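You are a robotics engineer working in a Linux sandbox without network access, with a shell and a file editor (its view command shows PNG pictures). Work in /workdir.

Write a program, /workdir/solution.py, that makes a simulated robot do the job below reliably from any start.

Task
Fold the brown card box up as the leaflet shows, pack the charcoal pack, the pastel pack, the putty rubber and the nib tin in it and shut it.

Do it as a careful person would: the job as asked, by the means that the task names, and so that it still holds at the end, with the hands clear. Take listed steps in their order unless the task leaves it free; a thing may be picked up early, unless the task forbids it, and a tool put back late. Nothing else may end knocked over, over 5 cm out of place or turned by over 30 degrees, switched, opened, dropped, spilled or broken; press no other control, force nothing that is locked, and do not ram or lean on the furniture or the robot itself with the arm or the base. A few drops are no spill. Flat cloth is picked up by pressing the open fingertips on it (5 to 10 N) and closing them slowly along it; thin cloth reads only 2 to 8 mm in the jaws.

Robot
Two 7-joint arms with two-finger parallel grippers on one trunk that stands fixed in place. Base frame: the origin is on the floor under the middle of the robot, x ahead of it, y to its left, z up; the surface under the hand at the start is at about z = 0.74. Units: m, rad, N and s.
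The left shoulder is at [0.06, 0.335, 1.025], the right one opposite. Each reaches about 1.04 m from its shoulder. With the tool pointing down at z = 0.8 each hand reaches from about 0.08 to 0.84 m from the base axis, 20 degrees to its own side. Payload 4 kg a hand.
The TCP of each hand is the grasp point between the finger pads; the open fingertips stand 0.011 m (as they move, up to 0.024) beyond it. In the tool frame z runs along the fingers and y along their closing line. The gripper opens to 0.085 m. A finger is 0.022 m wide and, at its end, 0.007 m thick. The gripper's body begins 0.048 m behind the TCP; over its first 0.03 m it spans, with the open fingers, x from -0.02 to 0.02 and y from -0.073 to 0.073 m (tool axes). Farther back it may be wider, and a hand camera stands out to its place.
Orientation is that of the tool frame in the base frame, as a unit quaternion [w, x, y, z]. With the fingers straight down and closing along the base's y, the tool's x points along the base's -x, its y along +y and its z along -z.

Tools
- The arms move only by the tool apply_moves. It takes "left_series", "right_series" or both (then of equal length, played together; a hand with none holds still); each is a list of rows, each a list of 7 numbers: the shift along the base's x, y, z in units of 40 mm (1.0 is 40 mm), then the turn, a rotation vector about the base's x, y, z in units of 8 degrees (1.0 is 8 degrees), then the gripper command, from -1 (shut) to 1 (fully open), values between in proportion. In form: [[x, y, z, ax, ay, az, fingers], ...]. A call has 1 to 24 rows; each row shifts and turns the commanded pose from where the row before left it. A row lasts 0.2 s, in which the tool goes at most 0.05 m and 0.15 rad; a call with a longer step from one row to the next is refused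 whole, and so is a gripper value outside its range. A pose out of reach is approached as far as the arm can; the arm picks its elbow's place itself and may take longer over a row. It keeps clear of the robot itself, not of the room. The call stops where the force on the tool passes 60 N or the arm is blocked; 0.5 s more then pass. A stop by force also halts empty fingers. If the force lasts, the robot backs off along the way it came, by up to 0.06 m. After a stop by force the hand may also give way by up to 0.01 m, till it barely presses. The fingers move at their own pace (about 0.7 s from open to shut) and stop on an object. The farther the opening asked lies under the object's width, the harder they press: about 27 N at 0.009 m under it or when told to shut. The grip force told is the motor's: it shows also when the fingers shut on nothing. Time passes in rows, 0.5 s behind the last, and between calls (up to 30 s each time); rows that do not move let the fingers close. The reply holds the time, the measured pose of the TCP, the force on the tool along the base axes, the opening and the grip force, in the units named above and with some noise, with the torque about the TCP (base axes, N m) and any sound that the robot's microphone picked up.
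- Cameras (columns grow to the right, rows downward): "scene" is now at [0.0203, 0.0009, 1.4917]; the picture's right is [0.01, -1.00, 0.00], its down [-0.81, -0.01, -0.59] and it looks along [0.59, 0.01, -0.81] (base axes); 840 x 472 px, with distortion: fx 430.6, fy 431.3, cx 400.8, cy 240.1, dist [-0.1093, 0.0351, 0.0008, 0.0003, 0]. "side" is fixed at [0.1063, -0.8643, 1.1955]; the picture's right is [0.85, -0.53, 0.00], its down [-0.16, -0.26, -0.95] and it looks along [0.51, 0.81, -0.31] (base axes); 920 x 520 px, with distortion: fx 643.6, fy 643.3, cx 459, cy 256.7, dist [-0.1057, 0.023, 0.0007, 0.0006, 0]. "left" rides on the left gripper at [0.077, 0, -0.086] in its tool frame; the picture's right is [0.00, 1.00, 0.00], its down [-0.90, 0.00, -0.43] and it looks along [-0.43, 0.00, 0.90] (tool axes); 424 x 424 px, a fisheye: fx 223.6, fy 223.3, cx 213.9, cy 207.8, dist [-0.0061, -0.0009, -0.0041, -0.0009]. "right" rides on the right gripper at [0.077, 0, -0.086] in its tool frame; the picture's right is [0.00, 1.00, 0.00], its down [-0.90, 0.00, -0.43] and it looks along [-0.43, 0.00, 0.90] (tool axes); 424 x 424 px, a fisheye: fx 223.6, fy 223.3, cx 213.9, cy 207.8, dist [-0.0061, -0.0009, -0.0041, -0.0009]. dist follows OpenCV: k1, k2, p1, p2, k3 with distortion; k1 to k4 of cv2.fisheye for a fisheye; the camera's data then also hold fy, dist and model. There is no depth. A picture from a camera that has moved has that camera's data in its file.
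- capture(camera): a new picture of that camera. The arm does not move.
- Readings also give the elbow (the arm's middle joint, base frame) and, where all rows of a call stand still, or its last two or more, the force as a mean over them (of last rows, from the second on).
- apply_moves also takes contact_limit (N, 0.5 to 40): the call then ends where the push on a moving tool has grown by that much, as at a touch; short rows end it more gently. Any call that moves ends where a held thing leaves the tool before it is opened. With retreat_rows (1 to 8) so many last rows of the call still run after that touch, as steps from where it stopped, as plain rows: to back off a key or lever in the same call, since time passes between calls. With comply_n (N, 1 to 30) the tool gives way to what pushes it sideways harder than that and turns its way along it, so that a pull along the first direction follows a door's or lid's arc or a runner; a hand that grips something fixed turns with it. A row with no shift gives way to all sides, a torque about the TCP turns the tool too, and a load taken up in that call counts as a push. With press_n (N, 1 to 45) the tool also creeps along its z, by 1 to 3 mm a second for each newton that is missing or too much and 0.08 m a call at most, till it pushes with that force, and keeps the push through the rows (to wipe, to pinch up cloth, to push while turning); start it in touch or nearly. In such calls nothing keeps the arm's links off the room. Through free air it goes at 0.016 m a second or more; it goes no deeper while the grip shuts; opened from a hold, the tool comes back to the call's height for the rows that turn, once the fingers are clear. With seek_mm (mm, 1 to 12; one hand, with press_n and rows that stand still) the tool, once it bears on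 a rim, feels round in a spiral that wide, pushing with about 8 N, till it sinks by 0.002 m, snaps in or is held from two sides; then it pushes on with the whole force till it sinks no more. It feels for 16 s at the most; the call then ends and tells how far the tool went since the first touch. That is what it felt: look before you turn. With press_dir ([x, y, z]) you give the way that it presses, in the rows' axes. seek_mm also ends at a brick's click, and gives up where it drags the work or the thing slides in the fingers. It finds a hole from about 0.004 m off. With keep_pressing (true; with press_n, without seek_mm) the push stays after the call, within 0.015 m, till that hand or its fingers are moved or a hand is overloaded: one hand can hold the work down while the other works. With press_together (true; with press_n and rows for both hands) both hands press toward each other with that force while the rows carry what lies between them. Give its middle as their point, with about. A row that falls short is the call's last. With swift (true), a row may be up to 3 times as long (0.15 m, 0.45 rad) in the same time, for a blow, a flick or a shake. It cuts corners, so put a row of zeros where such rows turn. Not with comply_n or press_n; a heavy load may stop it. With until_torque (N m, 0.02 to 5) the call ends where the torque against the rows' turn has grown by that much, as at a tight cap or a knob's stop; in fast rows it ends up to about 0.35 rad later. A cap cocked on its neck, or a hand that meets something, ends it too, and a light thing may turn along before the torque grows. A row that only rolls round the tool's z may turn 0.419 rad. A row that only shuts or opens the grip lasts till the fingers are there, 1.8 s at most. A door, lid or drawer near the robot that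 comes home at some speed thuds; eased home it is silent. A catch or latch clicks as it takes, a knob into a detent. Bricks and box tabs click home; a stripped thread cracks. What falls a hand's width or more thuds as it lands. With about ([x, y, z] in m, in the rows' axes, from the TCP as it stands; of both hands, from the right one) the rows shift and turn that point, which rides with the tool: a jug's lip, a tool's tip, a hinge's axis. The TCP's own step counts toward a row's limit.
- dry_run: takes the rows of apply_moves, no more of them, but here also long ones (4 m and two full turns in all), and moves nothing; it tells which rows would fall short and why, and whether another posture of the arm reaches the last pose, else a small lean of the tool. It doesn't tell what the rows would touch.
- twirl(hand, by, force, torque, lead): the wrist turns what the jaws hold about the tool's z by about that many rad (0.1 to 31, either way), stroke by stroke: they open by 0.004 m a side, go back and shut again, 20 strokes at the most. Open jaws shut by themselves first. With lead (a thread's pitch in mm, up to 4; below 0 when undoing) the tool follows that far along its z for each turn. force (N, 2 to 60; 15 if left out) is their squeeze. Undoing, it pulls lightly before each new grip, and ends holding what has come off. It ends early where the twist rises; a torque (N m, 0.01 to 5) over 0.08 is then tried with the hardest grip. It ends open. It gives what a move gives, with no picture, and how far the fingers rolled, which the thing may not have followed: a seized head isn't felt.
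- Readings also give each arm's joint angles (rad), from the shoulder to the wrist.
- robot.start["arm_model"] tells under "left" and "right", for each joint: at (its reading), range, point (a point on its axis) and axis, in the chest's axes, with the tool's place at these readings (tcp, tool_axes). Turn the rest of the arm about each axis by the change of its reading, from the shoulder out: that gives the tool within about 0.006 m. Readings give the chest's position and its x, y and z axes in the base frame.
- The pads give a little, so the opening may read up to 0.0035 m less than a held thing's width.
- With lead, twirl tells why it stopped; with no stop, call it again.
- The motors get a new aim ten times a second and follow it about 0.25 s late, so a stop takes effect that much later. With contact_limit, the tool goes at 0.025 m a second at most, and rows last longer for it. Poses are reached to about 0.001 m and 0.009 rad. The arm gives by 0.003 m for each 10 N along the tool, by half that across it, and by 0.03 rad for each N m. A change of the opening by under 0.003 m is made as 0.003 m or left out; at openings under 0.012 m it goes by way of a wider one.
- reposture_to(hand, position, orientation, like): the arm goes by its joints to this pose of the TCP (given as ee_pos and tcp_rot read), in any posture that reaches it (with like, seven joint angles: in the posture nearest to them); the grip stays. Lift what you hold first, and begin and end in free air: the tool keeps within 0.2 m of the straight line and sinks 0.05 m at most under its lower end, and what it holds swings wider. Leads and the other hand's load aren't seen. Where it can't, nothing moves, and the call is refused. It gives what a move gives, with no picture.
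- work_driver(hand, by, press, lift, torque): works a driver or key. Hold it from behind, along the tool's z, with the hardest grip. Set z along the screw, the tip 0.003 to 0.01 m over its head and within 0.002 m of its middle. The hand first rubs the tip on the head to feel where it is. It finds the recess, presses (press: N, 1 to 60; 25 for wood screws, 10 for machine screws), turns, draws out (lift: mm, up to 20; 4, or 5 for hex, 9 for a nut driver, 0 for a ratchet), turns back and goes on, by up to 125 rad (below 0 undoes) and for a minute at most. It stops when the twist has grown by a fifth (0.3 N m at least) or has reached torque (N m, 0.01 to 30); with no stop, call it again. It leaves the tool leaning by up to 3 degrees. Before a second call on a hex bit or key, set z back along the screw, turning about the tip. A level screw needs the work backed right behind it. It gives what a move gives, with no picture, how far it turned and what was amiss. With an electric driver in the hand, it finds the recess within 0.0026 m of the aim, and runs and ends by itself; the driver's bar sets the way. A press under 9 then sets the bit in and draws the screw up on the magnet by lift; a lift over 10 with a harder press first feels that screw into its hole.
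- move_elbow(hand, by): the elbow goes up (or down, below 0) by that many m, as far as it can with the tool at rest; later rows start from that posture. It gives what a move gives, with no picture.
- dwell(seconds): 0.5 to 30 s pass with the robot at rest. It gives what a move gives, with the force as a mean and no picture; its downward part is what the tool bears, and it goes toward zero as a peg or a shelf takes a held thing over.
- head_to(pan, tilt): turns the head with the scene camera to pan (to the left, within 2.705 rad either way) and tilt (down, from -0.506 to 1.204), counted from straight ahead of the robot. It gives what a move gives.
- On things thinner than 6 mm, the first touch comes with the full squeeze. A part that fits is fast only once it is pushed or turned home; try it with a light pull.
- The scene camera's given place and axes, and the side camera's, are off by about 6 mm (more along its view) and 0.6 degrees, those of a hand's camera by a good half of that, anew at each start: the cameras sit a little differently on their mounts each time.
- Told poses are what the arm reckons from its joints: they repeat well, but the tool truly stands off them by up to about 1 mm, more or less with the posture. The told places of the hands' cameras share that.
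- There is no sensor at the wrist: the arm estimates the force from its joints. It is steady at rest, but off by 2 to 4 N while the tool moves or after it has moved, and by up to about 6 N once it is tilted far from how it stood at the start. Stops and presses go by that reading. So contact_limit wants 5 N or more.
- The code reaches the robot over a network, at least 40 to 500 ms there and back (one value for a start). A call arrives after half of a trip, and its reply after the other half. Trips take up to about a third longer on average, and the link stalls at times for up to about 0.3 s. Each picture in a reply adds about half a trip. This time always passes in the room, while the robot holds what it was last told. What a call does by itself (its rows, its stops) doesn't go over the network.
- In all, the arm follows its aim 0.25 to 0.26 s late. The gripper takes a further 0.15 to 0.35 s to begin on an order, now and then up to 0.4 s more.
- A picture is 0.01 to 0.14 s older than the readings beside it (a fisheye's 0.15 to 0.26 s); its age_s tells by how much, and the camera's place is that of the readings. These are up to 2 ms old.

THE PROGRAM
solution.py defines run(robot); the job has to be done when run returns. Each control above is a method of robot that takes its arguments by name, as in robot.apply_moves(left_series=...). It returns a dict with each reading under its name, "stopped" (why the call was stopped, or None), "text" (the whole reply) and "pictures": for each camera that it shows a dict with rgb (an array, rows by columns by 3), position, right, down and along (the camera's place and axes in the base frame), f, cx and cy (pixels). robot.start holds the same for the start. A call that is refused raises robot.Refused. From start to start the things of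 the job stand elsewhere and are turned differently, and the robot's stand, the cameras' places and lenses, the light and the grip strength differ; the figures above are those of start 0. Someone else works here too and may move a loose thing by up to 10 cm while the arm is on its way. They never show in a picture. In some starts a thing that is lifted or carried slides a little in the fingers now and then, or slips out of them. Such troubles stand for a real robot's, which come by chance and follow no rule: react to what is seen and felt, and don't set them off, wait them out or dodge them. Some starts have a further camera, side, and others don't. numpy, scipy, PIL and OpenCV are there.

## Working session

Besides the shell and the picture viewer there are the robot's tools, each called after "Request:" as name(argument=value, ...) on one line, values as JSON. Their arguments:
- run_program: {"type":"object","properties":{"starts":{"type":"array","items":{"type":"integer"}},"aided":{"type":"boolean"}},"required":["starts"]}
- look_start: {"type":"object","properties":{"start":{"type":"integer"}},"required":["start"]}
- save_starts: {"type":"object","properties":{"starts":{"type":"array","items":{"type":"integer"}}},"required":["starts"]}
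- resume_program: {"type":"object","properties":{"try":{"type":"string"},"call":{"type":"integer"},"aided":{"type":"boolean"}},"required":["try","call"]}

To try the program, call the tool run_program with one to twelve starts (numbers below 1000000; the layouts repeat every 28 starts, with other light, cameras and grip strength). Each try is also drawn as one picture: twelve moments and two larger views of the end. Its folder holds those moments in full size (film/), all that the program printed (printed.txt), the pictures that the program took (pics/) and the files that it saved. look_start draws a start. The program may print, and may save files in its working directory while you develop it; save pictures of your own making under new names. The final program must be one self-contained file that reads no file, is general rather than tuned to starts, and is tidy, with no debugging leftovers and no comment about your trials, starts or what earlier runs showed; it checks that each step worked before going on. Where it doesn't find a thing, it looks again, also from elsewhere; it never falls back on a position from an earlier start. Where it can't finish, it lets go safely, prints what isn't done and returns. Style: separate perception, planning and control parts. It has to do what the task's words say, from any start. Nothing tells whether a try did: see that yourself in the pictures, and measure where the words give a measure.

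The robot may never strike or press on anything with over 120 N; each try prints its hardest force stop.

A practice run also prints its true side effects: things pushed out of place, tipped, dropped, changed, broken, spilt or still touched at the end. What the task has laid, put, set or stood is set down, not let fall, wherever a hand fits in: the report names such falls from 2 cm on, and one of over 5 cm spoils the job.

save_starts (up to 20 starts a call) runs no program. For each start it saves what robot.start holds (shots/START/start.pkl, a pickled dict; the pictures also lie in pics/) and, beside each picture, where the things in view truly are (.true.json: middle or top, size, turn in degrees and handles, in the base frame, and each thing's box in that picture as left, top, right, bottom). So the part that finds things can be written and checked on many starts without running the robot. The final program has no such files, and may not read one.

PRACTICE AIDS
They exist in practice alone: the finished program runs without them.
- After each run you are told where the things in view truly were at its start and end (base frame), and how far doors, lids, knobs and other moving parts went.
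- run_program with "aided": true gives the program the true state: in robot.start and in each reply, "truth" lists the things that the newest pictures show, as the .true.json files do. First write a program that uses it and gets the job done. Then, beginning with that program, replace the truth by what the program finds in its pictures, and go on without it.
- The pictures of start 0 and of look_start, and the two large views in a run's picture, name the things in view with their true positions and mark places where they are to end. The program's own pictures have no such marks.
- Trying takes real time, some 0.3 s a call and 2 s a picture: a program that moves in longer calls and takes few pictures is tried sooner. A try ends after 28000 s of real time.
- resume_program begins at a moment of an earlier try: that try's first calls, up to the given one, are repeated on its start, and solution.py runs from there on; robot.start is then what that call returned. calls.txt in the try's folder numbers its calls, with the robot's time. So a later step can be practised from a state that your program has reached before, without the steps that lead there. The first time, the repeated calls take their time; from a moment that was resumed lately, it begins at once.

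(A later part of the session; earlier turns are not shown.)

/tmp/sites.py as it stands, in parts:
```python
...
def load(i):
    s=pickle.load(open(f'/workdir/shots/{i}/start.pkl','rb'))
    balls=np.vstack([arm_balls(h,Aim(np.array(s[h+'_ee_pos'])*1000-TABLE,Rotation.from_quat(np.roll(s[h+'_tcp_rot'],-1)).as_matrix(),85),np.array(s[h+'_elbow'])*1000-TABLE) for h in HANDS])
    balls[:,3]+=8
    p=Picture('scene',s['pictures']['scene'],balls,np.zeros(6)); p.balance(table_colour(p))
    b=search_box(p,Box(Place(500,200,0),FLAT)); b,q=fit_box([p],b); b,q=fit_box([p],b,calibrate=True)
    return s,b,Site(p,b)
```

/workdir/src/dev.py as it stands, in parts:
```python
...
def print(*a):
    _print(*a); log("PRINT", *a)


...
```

Request:
run_program(starts=[0,1,2,4,6,9,12,13], aided=true)

```text
start 0: the program ran to its end; ended at 2110 s after 762 calls; force stops 0; side effects: cb pastels was dropped, not set down; pastel pack was let fall 5 cm into its place; picture: runs/052_start0/film.png
truly, at the start (base frame, m): brown card box middle [0.567, 0.183, 0.741], turned 38.0 degrees; charcoal pack middle [0.645, -0.137, 0.757], turned -78.0 degrees; brown card box inside top [0.566, 0.184, 0.743], turned 38.0 degrees; pastel pack middle [0.576, -0.148, 0.757], turned -80.0 degrees; putty rubber middle [0.506, -0.159, 0.756], turned -82.0 degrees; nib tin middle [0.437, -0.169, 0.757], turned -81.0 degrees; goods board middle [0.538, -0.154, 0.744], turned -81.0 degrees; brown card box left back ear middle [0.415, 0.19, 0.741], turned to 0.0 degrees (shut 90.0, open 0.0); brown card box left side middle [0.476, 0.112, 0.741], turned to 0.0 degrees (shut 90.0, open 0.0); box leaflet middle [0.862, -0.276, 0.873], turned -85.0 degrees; brown card box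 back wall middle [0.505, 0.262, 0.741], turned to -0.0 degrees (shut 90.0, open 0.0); brown card box left lid wing middle [0.362, 0.274, 0.741], turned to 0.0 degrees (shut 90.0, open 0.0); brown card box lid middle [0.446, 0.336, 0.741], turned to 0.0 degrees (shut 90.0, open 0.0); brown card box left front ear middle [0.54, 0.031, 0.741], turned to -0.0 degrees (shut 90.0, open 0.0); brown card box front wall middle [0.629, 0.104, 0.741], turned to -0.0 degrees (shut 90.0, open 0.0); brown card box wall top middle [0.646, 0.083, 0.741], turned to -0.0 degrees (shut 90.0, open 0.0)
truly, at the end (base frame, m): brown card box middle [0.404, 0.167, 0.741], turned 0.0 degrees; charcoal pack middle [0.398, 0.173, 0.752], turned -88.0 degrees; brown card box inside top [0.404, 0.169, 0.743], turned 0.0 degrees; pastel pack middle [0.357, 0.167, 0.752], turned -90.0 degrees; putty rubber middle [0.452, 0.147, 0.751], turned -90.0 degrees; nib tin middle [0.454, 0.198, 0.752], turned -134.0 degrees; brown card box back wall middle [0.405, 0.245, 0.765], turned to 87.5 degrees (shut 90.0, open 0.0); brown card box left back ear middle [0.339, 0.241, 0.765], turned to 89.5 degrees (shut 90.0, open 0.0); brown card box right back ear middle [0.47, 0.241, 0.765], turned to 89.6 degrees (shut 90.0, open 0.0); brown card box lid middle [0.404, 0.174, 0.785], turned to 94.9 degrees (shut 90.0, open 0.0); brown card box left lid wing middle [0.319, 0.173, 0.768], turned to 94.7 degrees (shut 90.0, open 0.0); brown card box right lid wing middle [0.49, 0.172, 0.768], turned to 95.0 degrees (shut 90.0, open 0.0); brown card box left side middle [0.313, 0.168, 0.765], turned to 89.6 degrees (shut 90.0, open 0.0); goods board middle [0.538, -0.154, 0.744], turned -81.0 degrees; brown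 card box right side middle [0.496, 0.167, 0.765], turned to 89.6 degrees (shut 90.0, open 0.0); brown card box wall top middle [0.404, 0.094, 0.789], turned to 77.9 degrees (shut 90.0, open 0.0)
truly, parts that move: brown card box left back ear turns from 90 (shut) to 0 (open) degrees: 0 at the start, -18.5 to 158.4 on the way, 89.5 at the end; brown card box left side turns from 90 (shut) to 0 (open) degrees: 0 at the start, 0 to 142.7 on the way, 89.6 at the end; brown card box back wall turns from 90 (shut) to 0 (open) degrees: -0 at the start, -1.2 to 90.6 on the way, 87.5 at the end; brown card box left lid wing turns from 90 (shut) to 0 (open) degrees: 0 at the start, 0 to 160.4 on the way, 94.7 at the end; brown card box lid turns from 90 (shut) to 0 (open) degrees: 0 at the start, -1.1 to 94.9 on the way, 94.9 at the end; brown card box left front ear turns from 90 (shut) to 0 (open) degrees: -0 at the start, -18.6 to 160.2 on the way, 89.6 at the end; brown card box front wall turns from 90 (shut) to 0 (open) degrees: -0 at the start, -0 to 90.8 on the way, 89.5 at the end; brown card box wall top turns from 90 (shut) to 0 (open) degrees: -0 at the start, -0 to 83.2 on the way, 77.9 at the end
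DONE 762 2394

start 1: the program ran to its end; ended at 1659 s after 650 calls; force stops 0; side effects: cb pastels was dropped, not set down; pastel pack was let fall 6 cm into its place; picture: runs/052_start1/film.png
truly, at the start (base frame, m): brown card box middle [0.501, 0.274, 0.741], turned -40.0 degrees; charcoal pack middle [0.595, -0.031, 0.757], turned -51.0 degrees; brown card box inside top [0.503, 0.275, 0.743], turned -40.0 degrees; pastel pack middle [0.538, -0.072, 0.757], turned -53.0 degrees; putty rubber middle [0.481, -0.112, 0.756], turned -55.0 degrees; nib tin middle [0.424, -0.153, 0.757], turned -54.0 degrees; brown card box back wall middle [0.566, 0.351, 0.741], turned to -0.0 degrees (shut 90.0, open 0.0); brown card box right back ear middle [0.654, 0.277, 0.741], turned to 0.0 degrees (shut 90.0, open 0.0); brown card box right side middle [0.59, 0.2, 0.741], turned to 0.0 degrees (shut 90.0, open 0.0); brown card box left back ear middle [0.477, 0.424, 0.741], turned to 0.0 degrees (shut 90.0, open 0.0); brown card box left side middle [0.413, 0.348, 0.741], turned to 0.0 degrees (shut 90.0, open 0.0); brown card box lid middle [0.627, 0.424, 0.741], turned to 0.0 degrees (shut 90.0, open 0.0); brown card box front wall middle [0.437, 0.197, 0.741], turned to -0.0 degrees (shut 90.0, open 0.0); brown card box right lid wing middle [0.709, 0.359, 0.741], turned to 0.0 degrees (shut 90.0, open 0.0); brown card box left lid wing middle [0.548, 0.493, 0.741], turned to 0.0 degrees (shut 90.0, open 0.0); brown card box wall top middle [0.42, 0.177, 0.741], turned to -0.0 degrees (shut 90.0, open 0.0)
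truly, at the end (base frame, m): brown card box middle [0.452, 0.127, 0.741], turned -9.0 degrees; charcoal pack middle [0.454, 0.13, 0.752], turned -97.0 degrees; brown card box inside top [0.453, 0.129, 0.743], turned -9.0 degrees; pastel pack middle [0.403, 0.117, 0.752], turned -90.0 degrees; putty rubber middle [0.5, 0.108, 0.759], turned -97.0 degrees; nib tin middle [0.509, 0.152, 0.752], turned -68.0 degrees; brown card box left back ear middle [0.399, 0.209, 0.765], turned to 89.6 degrees (shut 90.0, open 0.0); brown card box back wall middle [0.464, 0.204, 0.765], turned to 87.5 degrees (shut 90.0, open 0.0); brown card box right back ear middle [0.528, 0.19, 0.765], turned to 89.6 degrees (shut 90.0, open 0.0); brown card box lid middle [0.453, 0.134, 0.785], turned to 95.1 degrees (shut 90.0, open 0.0); brown card box left lid wing middle [0.368, 0.145, 0.767], turned to 93.5 degrees (shut 90.0, open 0.0); brown card box left side middle [0.362, 0.141, 0.765], turned to 89.7 degrees (shut 90.0, open 0.0); goods board middle [0.507, -0.094, 0.744], turned -54.0 degrees; brown card box right lid wing middle [0.538, 0.119, 0.767], turned to 94.3 degrees (shut 90.0, open 0.0); brown card box right side middle [0.543, 0.113, 0.765], turned to 89.7 degrees (shut 90.0, open 0.0); brown card box wall top middle [0.441, 0.054, 0.789], turned to 79.7 degrees (shut 90.0, open 0.0)
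truly, parts that move: brown card box back wall turns from 90 (shut) to 0 (open) degrees: -0 at the start, -1 to 90.7 on the way, 87.5 at the end; brown card box right back ear turns from 90 (shut) to 0 (open) degrees: 0 at the start, -24.5 to 161.1 on the way, 89.6 at the end; brown card box right side turns from 90 (shut) to 0 (open) degrees: 0 at the start, 0 to 144.9 on the way, 89.7 at the end; brown card box left back ear turns from 90 (shut) to 0 (open) degrees: 0 at the start, -25.4 to 157.1 on the way, 89.6 at the end; brown card box left side turns from 90 (shut) to 0 (open) degrees: 0 at the start, 0 to 145.2 on the way, 89.7 at the end; brown card box lid turns from 90 (shut) to 0 (open) degrees: 0 at the start, -0.9 to 95.2 on the way, 95.1 at the end; brown card box front wall turns from 90 (shut) to 0 (open) degrees: -0 at the start, -0 to 90.7 on the way, 89.5 at the end; brown card box right lid wing turns from 90 (shut) to 0 (open) degrees: 0 at the start, 0 to 160 on the way, 94.3 at the end
DONE 650 1982

start 2: the program ran to its end; ended at 1858 s after 663 calls; force stops 0; side effects: cb putty was dropped, not set down; putty rubber was let fall 6 cm into its place; picture: runs/052_start2/film.png
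truly, at the start (base frame, m): brown card box middle [0.474, 0.068, 0.741], turned -56.0 degrees; charcoal pack middle [0.443, -0.382, 0.757], turned 137.0 degrees; brown card box inside top [0.476, 0.068, 0.743], turned -56.0 degrees; pastel pack middle [0.493, -0.334, 0.757], turned 135.0 degrees; putty rubber middle [0.544, -0.285, 0.756], turned 133.0 degrees; nib tin middle [0.595, -0.237, 0.757], turned 134.0 degrees; brown card box front wall middle [0.392, 0.011, 0.741], turned to -0.0 degrees (shut 90.0, open 0.0); brown card box left side middle [0.41, 0.163, 0.741], turned to 0.0 degrees (shut 90.0, open 0.0); brown card box wall top middle [0.369, -0.004, 0.741], turned to -0.0 degrees (shut 90.0, open 0.0); brown card box back wall middle [0.557, 0.124, 0.741], turned to -0.0 degrees (shut 90.0, open 0.0); brown card box right side middle [0.539, -0.028, 0.741], turned to 0.0 degrees (shut 90.0, open 0.0); brown card box left front ear middle [0.325, 0.105, 0.741], turned to -0.0 degrees (shut 90.0, open 0.0); brown card box inner wall middle [0.347, -0.019, 0.741], turned to -0.0 degrees (shut 90.0, open 0.0); goods board middle [0.521, -0.307, 0.744], turned 134.0 degrees; brown card box left back ear middle [0.492, 0.219, 0.741], turned to 0.0 degrees (shut 90.0, open 0.0); brown card box right front ear middle [0.454, -0.085, 0.741], turned to -0.0 degrees (shut 90.0, open 0.0)
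truly, at the end (base frame, m): brown card box middle [0.41, 0.149, 0.741], turned 0.0 degrees; charcoal pack middle [0.411, 0.157, 0.752], turned 93.0 degrees; brown card box inside top [0.41, 0.15, 0.743], turned 0.0 degrees; pastel pack middle [0.36, 0.154, 0.752], turned 90.0 degrees; putty rubber middle [0.458, 0.126, 0.751], turned 101.0 degrees; nib tin middle [0.458, 0.179, 0.752], turned 102.0 degrees; goods board middle [0.521, -0.307, 0.744], turned 134.0 degrees; brown card box back wall middle [0.41, 0.226, 0.765], turned to 87.7 degrees (shut 90.0, open 0.0); brown card box left back ear middle [0.345, 0.221, 0.765], turned to 91.8 degrees (shut 90.0, open 0.0); brown card box right back ear middle [0.475, 0.221, 0.765], turned to 91.8 degrees (shut 90.0, open 0.0); brown card box lid middle [0.41, 0.156, 0.785], turned to 94.9 degrees (shut 90.0, open 0.0); brown card box left lid wing middle [0.324, 0.154, 0.767], turned to 95.4 degrees (shut 90.0, open 0.0); brown card box right lid wing middle [0.495, 0.153, 0.767], turned to 95.6 degrees (shut 90.0, open 0.0); brown card box left side middle [0.318, 0.149, 0.765], turned to 89.8 degrees (shut 90.0, open 0.0); brown card box right side middle [0.501, 0.148, 0.765], turned to 89.8 degrees (shut 90.0, open 0.0); yellow t-shirt middle [0.632, 0.584, 0.775], its own corners (two of the hem, then the upper outer ends) [[0.606, 0.644, 0.741], [0.654, 0.594, 0.741], [0.62, 0.481, 0.742], [0.592, 0.56, 0.741]], the middle of its top edge [0.611, 0.569, 0.817], 17% lying open
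truly, parts that move: brown card box front wall turns from 90 (shut) to 0 (open) degrees: -0 at the start, -0 to 90.7 on the way, 89.6 at the end; brown card box left side turns from 90 (shut) to 0 (open) degrees: 0 at the start, 0 to 147 on the way, 89.8 at the end; brown card box wall top turns from 90 (shut) to 0 (open) degrees: -0 at the start, -0 to 80.7 on the way, 77 at the end; brown card box back wall turns from 90 (shut) to 0 (open) degrees: -0 at the start, -1.3 to 90.6 on the way, 87.7 at the end; brown card box right side turns from 90 (shut) to 0 (open) degrees: 0 at the start, 0 to 146.1 on the way, 89.8 at the end; brown card box left front ear turns from 90 (shut) to 0 (open) degrees: -0 at the start, -29.2 to 159.3 on the way, 89.6 at the end; brown card box inner wall turns from 90 (shut) to 0 (open) degrees: -0 at the start, -0 to 128.6 on the way, 102.8 at the end; brown card box left back ear turns from 90 (shut) to 0 (open) degrees: 0 at the start, -29.2 to 158 on the way, 91.8 at the end
Trying to pack the pastel pack: the fingers did not get down beside it.
DONE 663 2147

start 4: the program ran to its end; ended at 1767 s after 695 calls; force stops 0; side effects: cb charcoal was dropped, not set down; charcoal pack was let fall 5 cm into its place; putty rubber was let fall 5 cm into its place; picture: runs/052_start4/film.png
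truly, at the start (base frame, m): brown card box middle [0.503, 0.227, 0.741], turned -105.0 degrees; charcoal pack middle [0.567, -0.249, 0.757], turned 168.0 degrees; brown card box inside top [0.505, 0.226, 0.743], turned -105.0 degrees; pastel pack middle [0.586, -0.182, 0.757], turned 166.0 degrees; putty rubber middle [0.605, -0.114, 0.756], turned 163.0 degrees; nib tin middle [0.624, -0.047, 0.757], turned 164.0 degrees; brown card box left side middle [0.534, 0.338, 0.741], turned to 0.0 degrees (shut 90.0, open 0.0); brown card box back wall middle [0.6, 0.2, 0.741], turned to -0.0 degrees (shut 90.0, open 0.0); brown card box front wall middle [0.407, 0.254, 0.741], turned to -0.0 degrees (shut 90.0, open 0.0); brown card box left back ear middle [0.63, 0.311, 0.741], turned to 0.0 degrees (shut 90.0, open 0.0); brown card box left front ear middle [0.435, 0.365, 0.741], turned to -0.0 degrees (shut 90.0, open 0.0); brown card box wall top middle [0.381, 0.261, 0.741], turned to -0.0 degrees (shut 90.0, open 0.0); brown card box right side middle [0.473, 0.116, 0.741], turned to 0.0 degrees (shut 90.0, open 0.0); brown card box inner wall middle [0.355, 0.268, 0.741], turned to 0.0 degrees (shut 90.0, open 0.0); brown card box right back ear middle [0.569, 0.09, 0.741], turned to 0.0 degrees (shut 90.0, open 0.0); brown card box right front ear middle [0.374, 0.143, 0.741], turned to -0.0 degrees (shut 90.0, open 0.0)
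truly, at the end (base frame, m): brown card box middle [0.402, 0.169, 0.741], turned -1.0 degrees; charcoal pack middle [0.404, 0.174, 0.752], turned 91.0 degrees; brown card box inside top [0.402, 0.171, 0.743], turned -1.0 degrees; pastel pack middle [0.352, 0.167, 0.752], turned 89.0 degrees; putty rubber middle [0.46, 0.123, 0.764], turned 109.0 degrees; nib tin middle [0.452, 0.197, 0.752], turned 133.0 degrees; brown card box back wall middle [0.404, 0.247, 0.765], turned to 87.4 degrees (shut 90.0, open 0.0); brown card box left back ear middle [0.338, 0.244, 0.765], turned to 89.4 degrees (shut 90.0, open 0.0); brown card box right back ear middle [0.469, 0.242, 0.765], turned to 89.4 degrees (shut 90.0, open 0.0); brown card box lid middle [0.402, 0.177, 0.787], turned to 93.5 degrees (shut 90.0, open 0.0); brown card box left lid wing middle [0.317, 0.175, 0.77], turned to 96.6 degrees (shut 90.0, open 0.0); brown card box right lid wing middle [0.488, 0.172, 0.77], turned to 94.6 degrees (shut 90.0, open 0.0); brown card box left side middle [0.311, 0.171, 0.765], turned to 89.4 degrees (shut 90.0, open 0.0); brown card box right side middle [0.494, 0.168, 0.765], turned to 89.4 degrees (shut 90.0, open 0.0); brown card box wall top middle [0.401, 0.096, 0.789], turned to 76.8 degrees (shut 90.0, open 0.0); goods board middle [0.596, -0.145, 0.744], turned 164.0 degrees
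truly, parts that move: brown card box left side turns from 90 (shut) to 0 (open) degrees: 0 at the start, 0 to 145.8 on the way, 89.4 at the end; brown card box back wall turns from 90 (shut) to 0 (open) degrees: -0 at the start, -1.1 to 90.6 on the way, 87.4 at the end; brown card box front wall turns from 90 (shut) to 0 (open) degrees: -0 at the start, -0 to 90.8 on the way, 89.6 at the end; brown card box left back ear turns from 90 (shut) to 0 (open) degrees: 0 at the start, -26.8 to 160 on the way, 89.4 at the end; brown card box left front ear turns from 90 (shut) to 0 (open) degrees: -0 at the start, -26.8 to 160.9 on the way, 89.6 at the end; brown card box wall top turns from 90 (shut) to 0 (open) degrees: -0 at the start, -0 to 81.2 on the way, 76.8 at the end; brown card box right side turns from 90 (shut) to 0 (open) degrees: 0 at the start, 0 to 146.6 on the way, 89.4 at the end; brown card box inner wall turns from 90 (shut) to 0 (open) degrees: 0 at the start, 0 to 128.2 on the way, 102.1 at the end
Trying to pack the putty rubber: the right hand closed and missed it.
DONE 695 2122

start 6: the program ran to its end; ended at 1890 s after 688 calls; force stops 0; side effects: cb pastels was dropped, not set down; pastel pack was let fall 5 cm into its place; picture: runs/052_start6/film.png
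truly, at the start (base frame, m): brown card box middle [0.395, 0.139, 0.741], turned -76.0 degrees; charcoal pack middle [0.549, -0.084, 0.757], turned -76.0 degrees; brown card box inside top [0.397, 0.139, 0.743], turned -76.0 degrees; pastel pack middle [0.48, -0.097, 0.757], turned -78.0 degrees; putty rubber middle [0.412, -0.11, 0.756], turned -80.0 degrees; nib tin middle [0.343, -0.123, 0.757], turned -79.0 degrees; brown card box back wall middle [0.492, 0.163, 0.741], turned to -0.0 degrees (shut 90.0, open 0.0); brown card box lid middle [0.585, 0.185, 0.741], turned to 0.0 degrees (shut 90.0, open 0.0); goods board middle [0.443, -0.104, 0.744], turned -79.0 degrees; brown card box right back ear middle [0.519, 0.051, 0.741], turned to 0.0 degrees (shut 90.0, open 0.0); brown card box left back ear middle [0.465, 0.274, 0.741], turned to 0.0 degrees (shut 90.0, open 0.0); brown card box right lid wing middle [0.613, 0.084, 0.741], turned to 0.0 degrees (shut 90.0, open 0.0); brown card box left lid wing middle [0.563, 0.288, 0.741], turned to 0.0 degrees (shut 90.0, open 0.0); brown card box lid flap middle [0.673, 0.207, 0.741], turned to 0.0 degrees (shut 90.0, open 0.0); box leaflet middle [0.722, -0.319, 0.873], turned -86.0 degrees; brown card box right side middle [0.422, 0.027, 0.741], turned to 0.0 degrees (shut 90.0, open 0.0)
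truly, at the end (base frame, m): brown card box middle [0.474, 0.124, 0.741], turned -11.0 degrees; charcoal pack middle [0.47, 0.127, 0.752], turned -100.0 degrees; brown card box inside top [0.474, 0.126, 0.743], turned -11.0 degrees; pastel pack middle [0.428, 0.119, 0.752], turned -99.0 degrees; putty rubber middle [0.516, 0.093, 0.751], turned -101.0 degrees; nib tin middle [0.531, 0.154, 0.752], turned 135.0 degrees; brown card box left back ear middle [0.423, 0.209, 0.765], turned to 89.4 degrees (shut 90.0, open 0.0); brown card box back wall middle [0.488, 0.2, 0.765], turned to 87.5 degrees (shut 90.0, open 0.0); goods board middle [0.443, -0.104, 0.744], turned -79.0 degrees; brown card box left lid wing middle [0.391, 0.145, 0.767], turned to 95.5 degrees (shut 90.0, open 0.0); brown card box left side middle [0.383, 0.141, 0.765], turned to 89.7 degrees (shut 90.0, open 0.0); brown card box right back ear middle [0.551, 0.184, 0.765], turned to 89.5 degrees (shut 90.0, open 0.0); brown card box lid middle [0.475, 0.131, 0.785], turned to 95.1 degrees (shut 90.0, open 0.0); box leaflet middle [0.722, -0.319, 0.873], turned -86.0 degrees; yellow t-shirt middle [0.532, 0.684, 0.775], its own corners (two of the hem, then the upper outer ends) [[0.506, 0.744, 0.741], [0.554, 0.693, 0.741], [0.52, 0.581, 0.742], [0.492, 0.66, 0.741]], the middle of its top edge [0.511, 0.668, 0.817], 17% lying open; brown card box right lid wing middle [0.559, 0.113, 0.767], turned to 94.5 degrees (shut 90.0, open 0.0)
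truly, parts that move: brown card box back wall turns from 90 (shut) to 0 (open) degrees: -0 at the start, -0.9 to 90.6 on the way, 87.5 at the end; brown card box lid turns from 90 (shut) to 0 (open) degrees: 0 at the start, -1 to 95.1 on the way, 95.1 at the end; brown card box right back ear turns from 90 (shut) to 0 (open) degrees: 0 at the start, -24.7 to 157.8 on the way, 89.5 at the end; brown card box left back ear turns from 90 (shut) to 0 (open) degrees: 0 at the start, -28.7 to 157.6 on the way, 89.4 at the end; brown card box right lid wing turns from 90 (shut) to 0 (open) degrees: 0 at the start, 0 to 159.8 on the way, 94.5 at the end; brown card box left lid wing turns from 90 (shut) to 0 (open) degrees: 0 at the start, 0 to 161.7 on the way, 95.5 at the end; brown card box lid flap turns from 90 (shut) to 0 (open) degrees: 0 at the start, 0 to 106.9 on the way, 84.3 at the end; brown card box right side turns from 90 (shut) to 0 (open) degrees: 0 at the start, 0 to 145 on the way, 89.7 at the end
DONE 688 2175

start 9: the program ran to its end; ended at 1455 s after 541 calls; force stops 0; side effects: none; picture: runs/052_start9/film.png
truly, at the start (base frame, m): brown card box middle [0.384, 0.215, 0.741], turned -66.0 degrees; charcoal pack middle [0.555, 0.027, 0.757], turned -18.0 degrees; brown card box inside top [0.386, 0.216, 0.743], turned -66.0 degrees; pastel pack middle [0.529, -0.038, 0.757], turned -21.0 degrees; putty rubber middle [0.503, -0.103, 0.756], turned -23.0 degrees; nib tin middle [0.477, -0.168, 0.757], turned -22.0 degrees; goods board middle [0.515, -0.073, 0.744], turned -22.0 degrees; brown card box back wall middle [0.476, 0.256, 0.741], turned to -0.0 degrees (shut 90.0, open 0.0); brown card box right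 back ear middle [0.522, 0.151, 0.741], turned to 0.0 degrees (shut 90.0, open 0.0); brown card box lid middle [0.563, 0.294, 0.741], turned to 0.0 degrees (shut 90.0, open 0.0); brown card box right lid wing middle [0.608, 0.2, 0.741], turned to 0.0 degrees (shut 90.0, open 0.0); brown card box right side middle [0.431, 0.11, 0.741], turned to 0.0 degrees (shut 90.0, open 0.0); brown card box left back ear middle [0.429, 0.361, 0.741], turned to 0.0 degrees (shut 90.0, open 0.0); brown card box left lid wing middle [0.523, 0.392, 0.741], turned to 0.0 degrees (shut 90.0, open 0.0); brown card box left side middle [0.337, 0.321, 0.741], turned to 0.0 degrees (shut 90.0, open 0.0); brown card box lid flap middle [0.645, 0.331, 0.741], turned to 0.0 degrees (shut 90.0, open 0.0)
truly, at the end (base frame, m): brown card box middle [0.453, 0.16, 0.741], turned 0.0 degrees; charcoal pack middle [0.486, 0.048, 0.757], turned -13.0 degrees; brown card box inside top [0.453, 0.162, 0.743], turned 0.0 degrees; pastel pack middle [0.529, -0.038, 0.757], turned -21.0 degrees; putty rubber middle [0.503, -0.103, 0.756], turned -23.0 degrees; nib tin middle [0.477, -0.168, 0.757], turned -22.0 degrees; brown card box lid flap middle [0.453, 0.388, 0.872], turned to 60.5 degrees (shut 90.0, open 0.0); brown card box left lid wing middle [0.368, 0.324, 0.828], turned to 96.1 degrees (shut 90.0, open 0.0); brown card box lid middle [0.453, 0.333, 0.812], turned to -1.0 degrees (shut 90.0, open 0.0); brown card box right lid wing middle [0.538, 0.325, 0.828], turned to 95.8 degrees (shut 90.0, open 0.0); brown card box back wall middle [0.453, 0.256, 0.756], turned to 36.8 degrees (shut 90.0, open 0.0); brown card box left back ear middle [0.387, 0.232, 0.765], turned to 92.5 degrees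 (shut 90.0, open 0.0); brown card box right back ear middle [0.518, 0.232, 0.765], turned to 92.5 degrees (shut 90.0, open 0.0); brown card box left side middle [0.361, 0.16, 0.765], turned to 88.9 degrees (shut 90.0, open 0.0); brown card box right side middle [0.545, 0.16, 0.765], turned to 88.9 degrees (shut 90.0, open 0.0); goods board middle [0.515, -0.073, 0.744], turned -22.0 degrees
truly, parts that move: brown card box back wall turns from 90 (shut) to 0 (open) degrees: -0 at the start, -0.9 to 90.9 on the way, 36.8 at the end; brown card box right back ear turns from 90 (shut) to 0 (open) degrees: 0 at the start, -27.1 to 157.5 on the way, 92.5 at the end; brown card box lid turns from 90 (shut) to 0 (open) degrees: 0 at the start, -1 to 0.4 on the way, -1 at the end; brown card box right lid wing turns from 90 (shut) to 0 (open) degrees: 0 at the start, 0 to 161.9 on the way, 95.8 at the end; brown card box right side turns from 90 (shut) to 0 (open) degrees: 0 at the start, 0 to 145.8 on the way, 88.9 at the end; brown card box left back ear turns from 90 (shut) to 0 (open) degrees: 0 at the start, -27.9 to 157.9 on the way, 92.5 at the end; brown card box left lid wing turns from 90 (shut) to 0 (open) degrees: 0 at the start, 0 to 161.7 on the way, 96.1 at the end; brown card box left side turns from 90 (shut) to 0 (open) degrees: 0 at the start, 0 to 146.6 on the way, 88.9 at the end
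Trying to pack the charcoal pack: the fingers did not get down beside it.
Trying to pack the charcoal pack: the fingers did not get down beside it.
Trying to pack the charcoal pack: the fingers did not get down beside it.
Trying to pack the charcoal pack: the fingers did not get down beside it.
Trying to pack the charcoal pack: the fingers did not get down beside it.
Not done: could not pack the charcoal pack.

start 12: the program ran to its end; ended at 2059 s after 761 calls; force stops 0; side effects: cb nibs was dropped, not set down; nib tin was let fall 5 cm into its place; picture: runs/052_start12/film.png
truly, at the start (base frame, m): brown card box middle [0.55, 0.276, 0.741], turned -110.0 degrees; charcoal pack middle [0.334, -0.063, 0.757], turned 72.0 degrees; brown card box inside top [0.552, 0.276, 0.743], turned -110.0 degrees; pastel pack middle [0.4, -0.088, 0.757], turned 70.0 degrees; putty rubber middle [0.465, -0.113, 0.756], turned 68.0 degrees; nib tin middle [0.53, -0.139, 0.757], turned 69.0 degrees; goods board middle [0.435, -0.102, 0.744], turned 69.0 degrees; brown card box front wall middle [0.456, 0.31, 0.741], turned to -0.0 degrees (shut 90.0, open 0.0); box leaflet middle [0.732, -0.255, 0.873], turned -89.0 degrees; brown card box wall top middle [0.431, 0.319, 0.741], turned to -0.0 degrees (shut 90.0, open 0.0); brown card box inner wall middle [0.406, 0.328, 0.741], turned to 0.0 degrees (shut 90.0, open 0.0); brown card box right front ear middle [0.415, 0.203, 0.741], turned to -0.0 degrees (shut 90.0, open 0.0); brown card box left front ear middle [0.493, 0.419, 0.741], turned to -0.0 degrees (shut 90.0, open 0.0); brown card box right side middle [0.511, 0.168, 0.741], turned to 0.0 degrees (shut 90.0, open 0.0); brown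 card box left side middle [0.59, 0.384, 0.741], turned to 0.0 degrees (shut 90.0, open 0.0); brown card box back wall middle [0.645, 0.242, 0.741], turned to -0.0 degrees (shut 90.0, open 0.0)
truly, at the end (base frame, m): brown card box middle [0.468, 0.125, 0.741], turned -11.0 degrees; charcoal pack middle [0.474, 0.128, 0.752], turned 78.0 degrees; brown card box inside top [0.469, 0.126, 0.743], turned -11.0 degrees; pastel pack middle [0.421, 0.137, 0.752], turned 79.0 degrees; putty rubber middle [0.511, 0.093, 0.751], turned 79.0 degrees; nib tin middle [0.523, 0.135, 0.752], turned 32.0 degrees; brown card box left back ear middle [0.418, 0.209, 0.765], turned to 89.4 degrees (shut 90.0, open 0.0); brown card box back wall middle [0.483, 0.201, 0.765], turned to 87.5 degrees (shut 90.0, open 0.0); goods board middle [0.435, -0.102, 0.744], turned 69.0 degrees; brown card box left lid wing middle [0.385, 0.145, 0.767], turned to 94.7 degrees (shut 90.0, open 0.0); brown card box right back ear middle [0.546, 0.185, 0.765], turned to 89.4 degrees (shut 90.0, open 0.0); brown card box left side middle [0.378, 0.141, 0.765], turned to 89.7 degrees (shut 90.0, open 0.0); brown card box lid middle [0.47, 0.132, 0.785], turned to 95.1 degrees (shut 90.0, open 0.0); box leaflet middle [0.732, -0.255, 0.873], turned -89.0 degrees; brown card box right lid wing middle [0.554, 0.114, 0.767], turned to 93.9 degrees (shut 90.0, open 0.0); brown card box right side middle [0.558, 0.108, 0.765], turned to 89.7 degrees (shut 90.0, open 0.0)
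truly, parts that move: brown card box front wall turns from 90 (shut) to 0 (open) degrees: -0 at the start, -0 to 90.7 on the way, 89.4 at the end; brown card box wall top turns from 90 (shut) to 0 (open) degrees: -0 at the start, -0 to 90.9 on the way, 85.2 at the end; brown card box inner wall turns from 90 (shut) to 0 (open) degrees: 0 at the start, 0 to 127.1 on the way, 93.9 at the end; brown card box right front ear turns from 90 (shut) to 0 (open) degrees: -0 at the start, -26.6 to 159.3 on the way, 89.6 at the end; brown card box left front ear turns from 90 (shut) to 0 (open) degrees: -0 at the start, -25.3 to 158.6 on the way, 89.6 at the end; brown card box right side turns from 90 (shut) to 0 (open) degrees: 0 at the start, 0 to 145.7 on the way, 89.7 at the end; brown card box left side turns from 90 (shut) to 0 (open) degrees: 0 at the start, 0 to 145.2 on the way, 89.7 at the end; brown card box back wall turns from 90 (shut) to 0 (open) degrees: -0 at the start, -0.9 to 90.8 on the way, 87.5 at the end
Trying to pack the pastel pack: the fingers did not get down beside it.
DONE 761 2358

start 13: the program ran to its end; ended at 1809 s after 688 calls; force stops 0; side effects: cb nibs was dropped, not set down; nib tin was let fall 6 cm into its place; picture: runs/052_start13/film.png
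truly, at the start (base frame, m): brown card box middle [0.441, 0.159, 0.741], turned -85.0 degrees; charcoal pack middle [0.53, -0.096, 0.757], turned -65.0 degrees; brown card box inside top [0.442, 0.159, 0.743], turned -85.0 degrees; pastel pack middle [0.465, -0.122, 0.757], turned -67.0 degrees; putty rubber middle [0.4, -0.148, 0.756], turned -69.0 degrees; nib tin middle [0.335, -0.174, 0.757], turned -68.0 degrees; brown card box back wall middle [0.54, 0.167, 0.741], turned to -0.0 degrees (shut 90.0, open 0.0); brown card box right back ear middle [0.549, 0.052, 0.741], turned to 0.0 degrees (shut 90.0, open 0.0); brown card box right side middle [0.45, 0.044, 0.741], turned to 0.0 degrees (shut 90.0, open 0.0); brown card box lid middle [0.635, 0.175, 0.741], turned to 0.0 degrees (shut 90.0, open 0.0); brown card box right lid wing middle [0.646, 0.07, 0.741], turned to 0.0 degrees (shut 90.0, open 0.0); brown card box left back ear middle [0.531, 0.282, 0.741], turned to 0.0 degrees (shut 90.0, open 0.0); goods board middle [0.43, -0.136, 0.744], turned -68.0 degrees; brown card box left side middle [0.431, 0.274, 0.741], turned to 0.0 degrees (shut 90.0, open 0.0); brown card box left lid wing middle [0.63, 0.28, 0.741], turned to 0.0 degrees (shut 90.0, open 0.0); brown card box front wall middle [0.341, 0.151, 0.741], turned to -0.0 degrees (shut 90.0, open 0.0)
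truly, at the end (base frame, m): brown card box middle [0.475, 0.129, 0.741], turned 0.0 degrees; charcoal pack middle [0.48, 0.131, 0.752], turned -89.0 degrees; brown card box inside top [0.475, 0.13, 0.743], turned 0.0 degrees; pastel pack middle [0.425, 0.131, 0.752], turned -90.0 degrees; putty rubber middle [0.524, 0.106, 0.759], turned -90.0 degrees; nib tin middle [0.52, 0.151, 0.752], turned -99.0 degrees; brown card box left back ear middle [0.41, 0.202, 0.765], turned to 89.4 degrees (shut 90.0, open 0.0); brown card box back wall middle [0.475, 0.206, 0.765], turned to 87.9 degrees (shut 90.0, open 0.0); goods board middle [0.431, -0.135, 0.744], turned -68.0 degrees; brown card box right back ear middle [0.54, 0.202, 0.765], turned to 89.4 degrees (shut 90.0, open 0.0); brown card box lid middle [0.475, 0.135, 0.785], turned to 94.7 degrees (shut 90.0, open 0.0); brown card box left lid wing middle [0.39, 0.133, 0.767], turned to 96.4 degrees (shut 90.0, open 0.0); brown card box left side middle [0.383, 0.129, 0.765], turned to 89.6 degrees (shut 90.0, open 0.0); brown card box right lid wing middle [0.562, 0.133, 0.767], turned to 91.3 degrees (shut 90.0, open 0.0); brown card box right side middle [0.567, 0.129, 0.765], turned to 89.6 degrees (shut 90.0, open 0.0); brown card box wall top middle [0.475, 0.055, 0.789], turned to 80.6 degrees (shut 90.0, open 0.0)
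truly, parts that move: brown card box back wall turns from 90 (shut) to 0 (open) degrees: -0 at the start, -1 to 90.6 on the way, 87.9 at the end; brown card box right back ear turns from 90 (shut) to 0 (open) degrees: 0 at the start, -25.9 to 157.1 on the way, 89.4 at the end; brown card box right side turns from 90 (shut) to 0 (open) degrees: 0 at the start, 0 to 145.4 on the way, 89.6 at the end; brown card box lid turns from 90 (shut) to 0 (open) degrees: 0 at the start, -1 to 94.7 on the way, 94.7 at the end; brown card box right lid wing turns from 90 (shut) to 0 (open) degrees: 0 at the start, 0 to 154.5 on the way, 91.3 at the end; brown card box left back ear turns from 90 (shut) to 0 (open) degrees: 0 at the start, -34.6 to 159.6 on the way, 89.4 at the end; brown card box left side turns from 90 (shut) to 0 (open) degrees: 0 at the start, 0 to 148.3 on the way, 89.6 at the end; brown card box left lid wing turns from 90 (shut) to 0 (open) degrees: 0 at the start, 0 to 162.6 on the way, 96.4 at the end
Trying to pack the pastel pack: the right hand closed and missed it.
DONE 688 2104
```

```bash
cd /workdir
sed -n '/^# pack/,$p' runs/052_start9/log.txt | grep -v "held\|glance\|force on the tool changed" | cut -c1-170 | sed -n 10,40p; for s in 2 4 12 13; do grep -v "held\|glance\|force on the tool changed" runs/052_start$s/log.txt | grep -B5 "did not get\|missed" | grep "grasp\|PRINT\|find\|MOVED\|DROP" | cut -c1-150; done; python3 - <<'E'
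import pickle
print(pickle.load(open('/workdir/runs/052_start9/state_pack.pkl','rb'))['call'])
E
```

```text
   356  l [149.5  74.3  89.9] w31 F[-1.1 -0.9 -1.9]  
look 362 [453.3 158.9   0.1]   err [-0.5  0.6 -0.8] {'BW': (37, 36)} 
== pack the charcoal pack 362 1006
find 363 1 charcoal pack [552.5  25.  160. ] (array([-2.5, -2. ]), -2, [0.748, 0.766])
below putty rubber [ 501.2 -102.5  155. ] (array([-1.8,  0.5]), -2, [0.748, 0.765])
below pastel pack [527.5 -36.2 160. ] (array([-1.5,  1.8]), 1, [0.748, 0.766])
below charcoal pack [555.   28.8 160. ] (array([0. , 1.8]), -2, [0.748, 0.766])
   feel 368 9.4 [0.8 0.5 2.3]
   grasp [555.   28.8 -20. ] [30.  20.   0.  11.1  9.4]
   369  r [ 104.1 -129.2   16.4] w50 F[-0.2  1.1  0.1]  
   370  r [ 104.1 -129.    14.2] w29 F[-0.1  1.2  0.3]  
   371  r [ 104.3 -129.8   71.4] w29 F[ 0.3  0.4 -1. ]  
   MOVED 372 apply_moves charcoal pack [-54.  44. -15.] -34
   372  r [ 45.  -52.7  71.3] w24 F[-0.2  0.4  0.9]  
PRINT Trying to pack the charcoal pack: it slipped out of the fingers.
   MOVED 373 apply_moves charcoal pack [-16. -24. -42.] 41
look 378 [453.3 158.9   0.1]   err [-0.7  0.2 -0.8] {'BW': (37, 36)} 
examine 396 [497.1 106.2] 1.04 charcoal pack [485.1  47.9 -13. ] (array([-0.9, -0.1]), 0, [0.74, 0.773]) [101.6  30.5  18.   34.3] tilt 8 8
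find 396 0 charcoal pack [485.1  47.9 -13. ] (array([-0.9, -0.1]), 0, [0.74, 0.773])
below putty rubber [496.4 -93.4 155. ] (array([-6.6,  9.6]), -2, [0.748, 0.765])
below pastel pack [520.1 -34.6 155. ] (array([-8.9,  3.4]), -4, [0.748, 0.766])
below charcoal pack [486.4  47.9 165. ] (array([ 0.4, -0.1]), -2, [0.74, 0.773])
   feel 401 45.7 [ 0.7 -0.3  2.3]
   grasp [485.1  47.9 -13. ] [30.  20.   0.  -6.2 45.7]
PRINT Trying to pack the charcoal pack: the fingers did not get down beside it.
look 407 [453.3 159.8   0.1]   err [-0.9 -0.2 -0.9] {'BW': (37, 36)} 
examine 425 [485.1  47.9] 0.89 charcoal pack [487.3  46.9 -12.9] (array([ 1.3, -1.1]), 0, [0.74, 0.773]) [101.8  32.7  17.7  34.1] tilt 12 8
find 425 0 charcoal pack [487.3  46.9 -12.9] (array([ 1.3, -1.1]), 0, [0.74, 0.773])
below putty rubber [497.3 -93.1 155. ] (array([-5.7,  9.9]), -2, [0.748, 0.765])
below pastel pack [521.  -34.4 155. ] (array([-8. ,  3.6]), -4, [0.748, 0.766])
below charcoal pack [486.   48.1 165. ] (array([0. , 0.1]), -2, [0.74, 0.773])
   MOVED 423 apply_moves pastel pack [-17. -24.   0.] 1
   grasp [ 493.8 -332.5  -45. ] [42. 20.  0. 12. 27.]
PRINT Trying to pack the pastel pack: the fingers did not get down beside it.
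   MOVED 514 apply_moves putty rubber [-37. -65.   0.] 1
   grasp [ 605.  -113.8  -15. ] [32.  20.   0.  12.   8.5]
PRINT Trying to pack the putty rubber: the right hand closed and missed it.
find 537 0 pastel pack [ 368.3 -290.6   89.9] (array([-1.7,  0.4]), 0, [0.74, 0.758])
   MOVED 541 apply_moves pastel pack [-45. -23.   0.] -2
   grasp [ 368.3 -290.6  -90.1] [42.  20.   0.  12.  18.5]
PRINT Trying to pack the pastel pack: the fingers did not get down beside it.
   MOVED 463 apply_moves pastel pack [-68.  14.  -5.] 7
   grasp [449.1 -21.7 -67. ] [42.  20.   0.  12.  17.8]
PRINT Trying to pack the pastel pack: the right hand closed and missed it.
344
```

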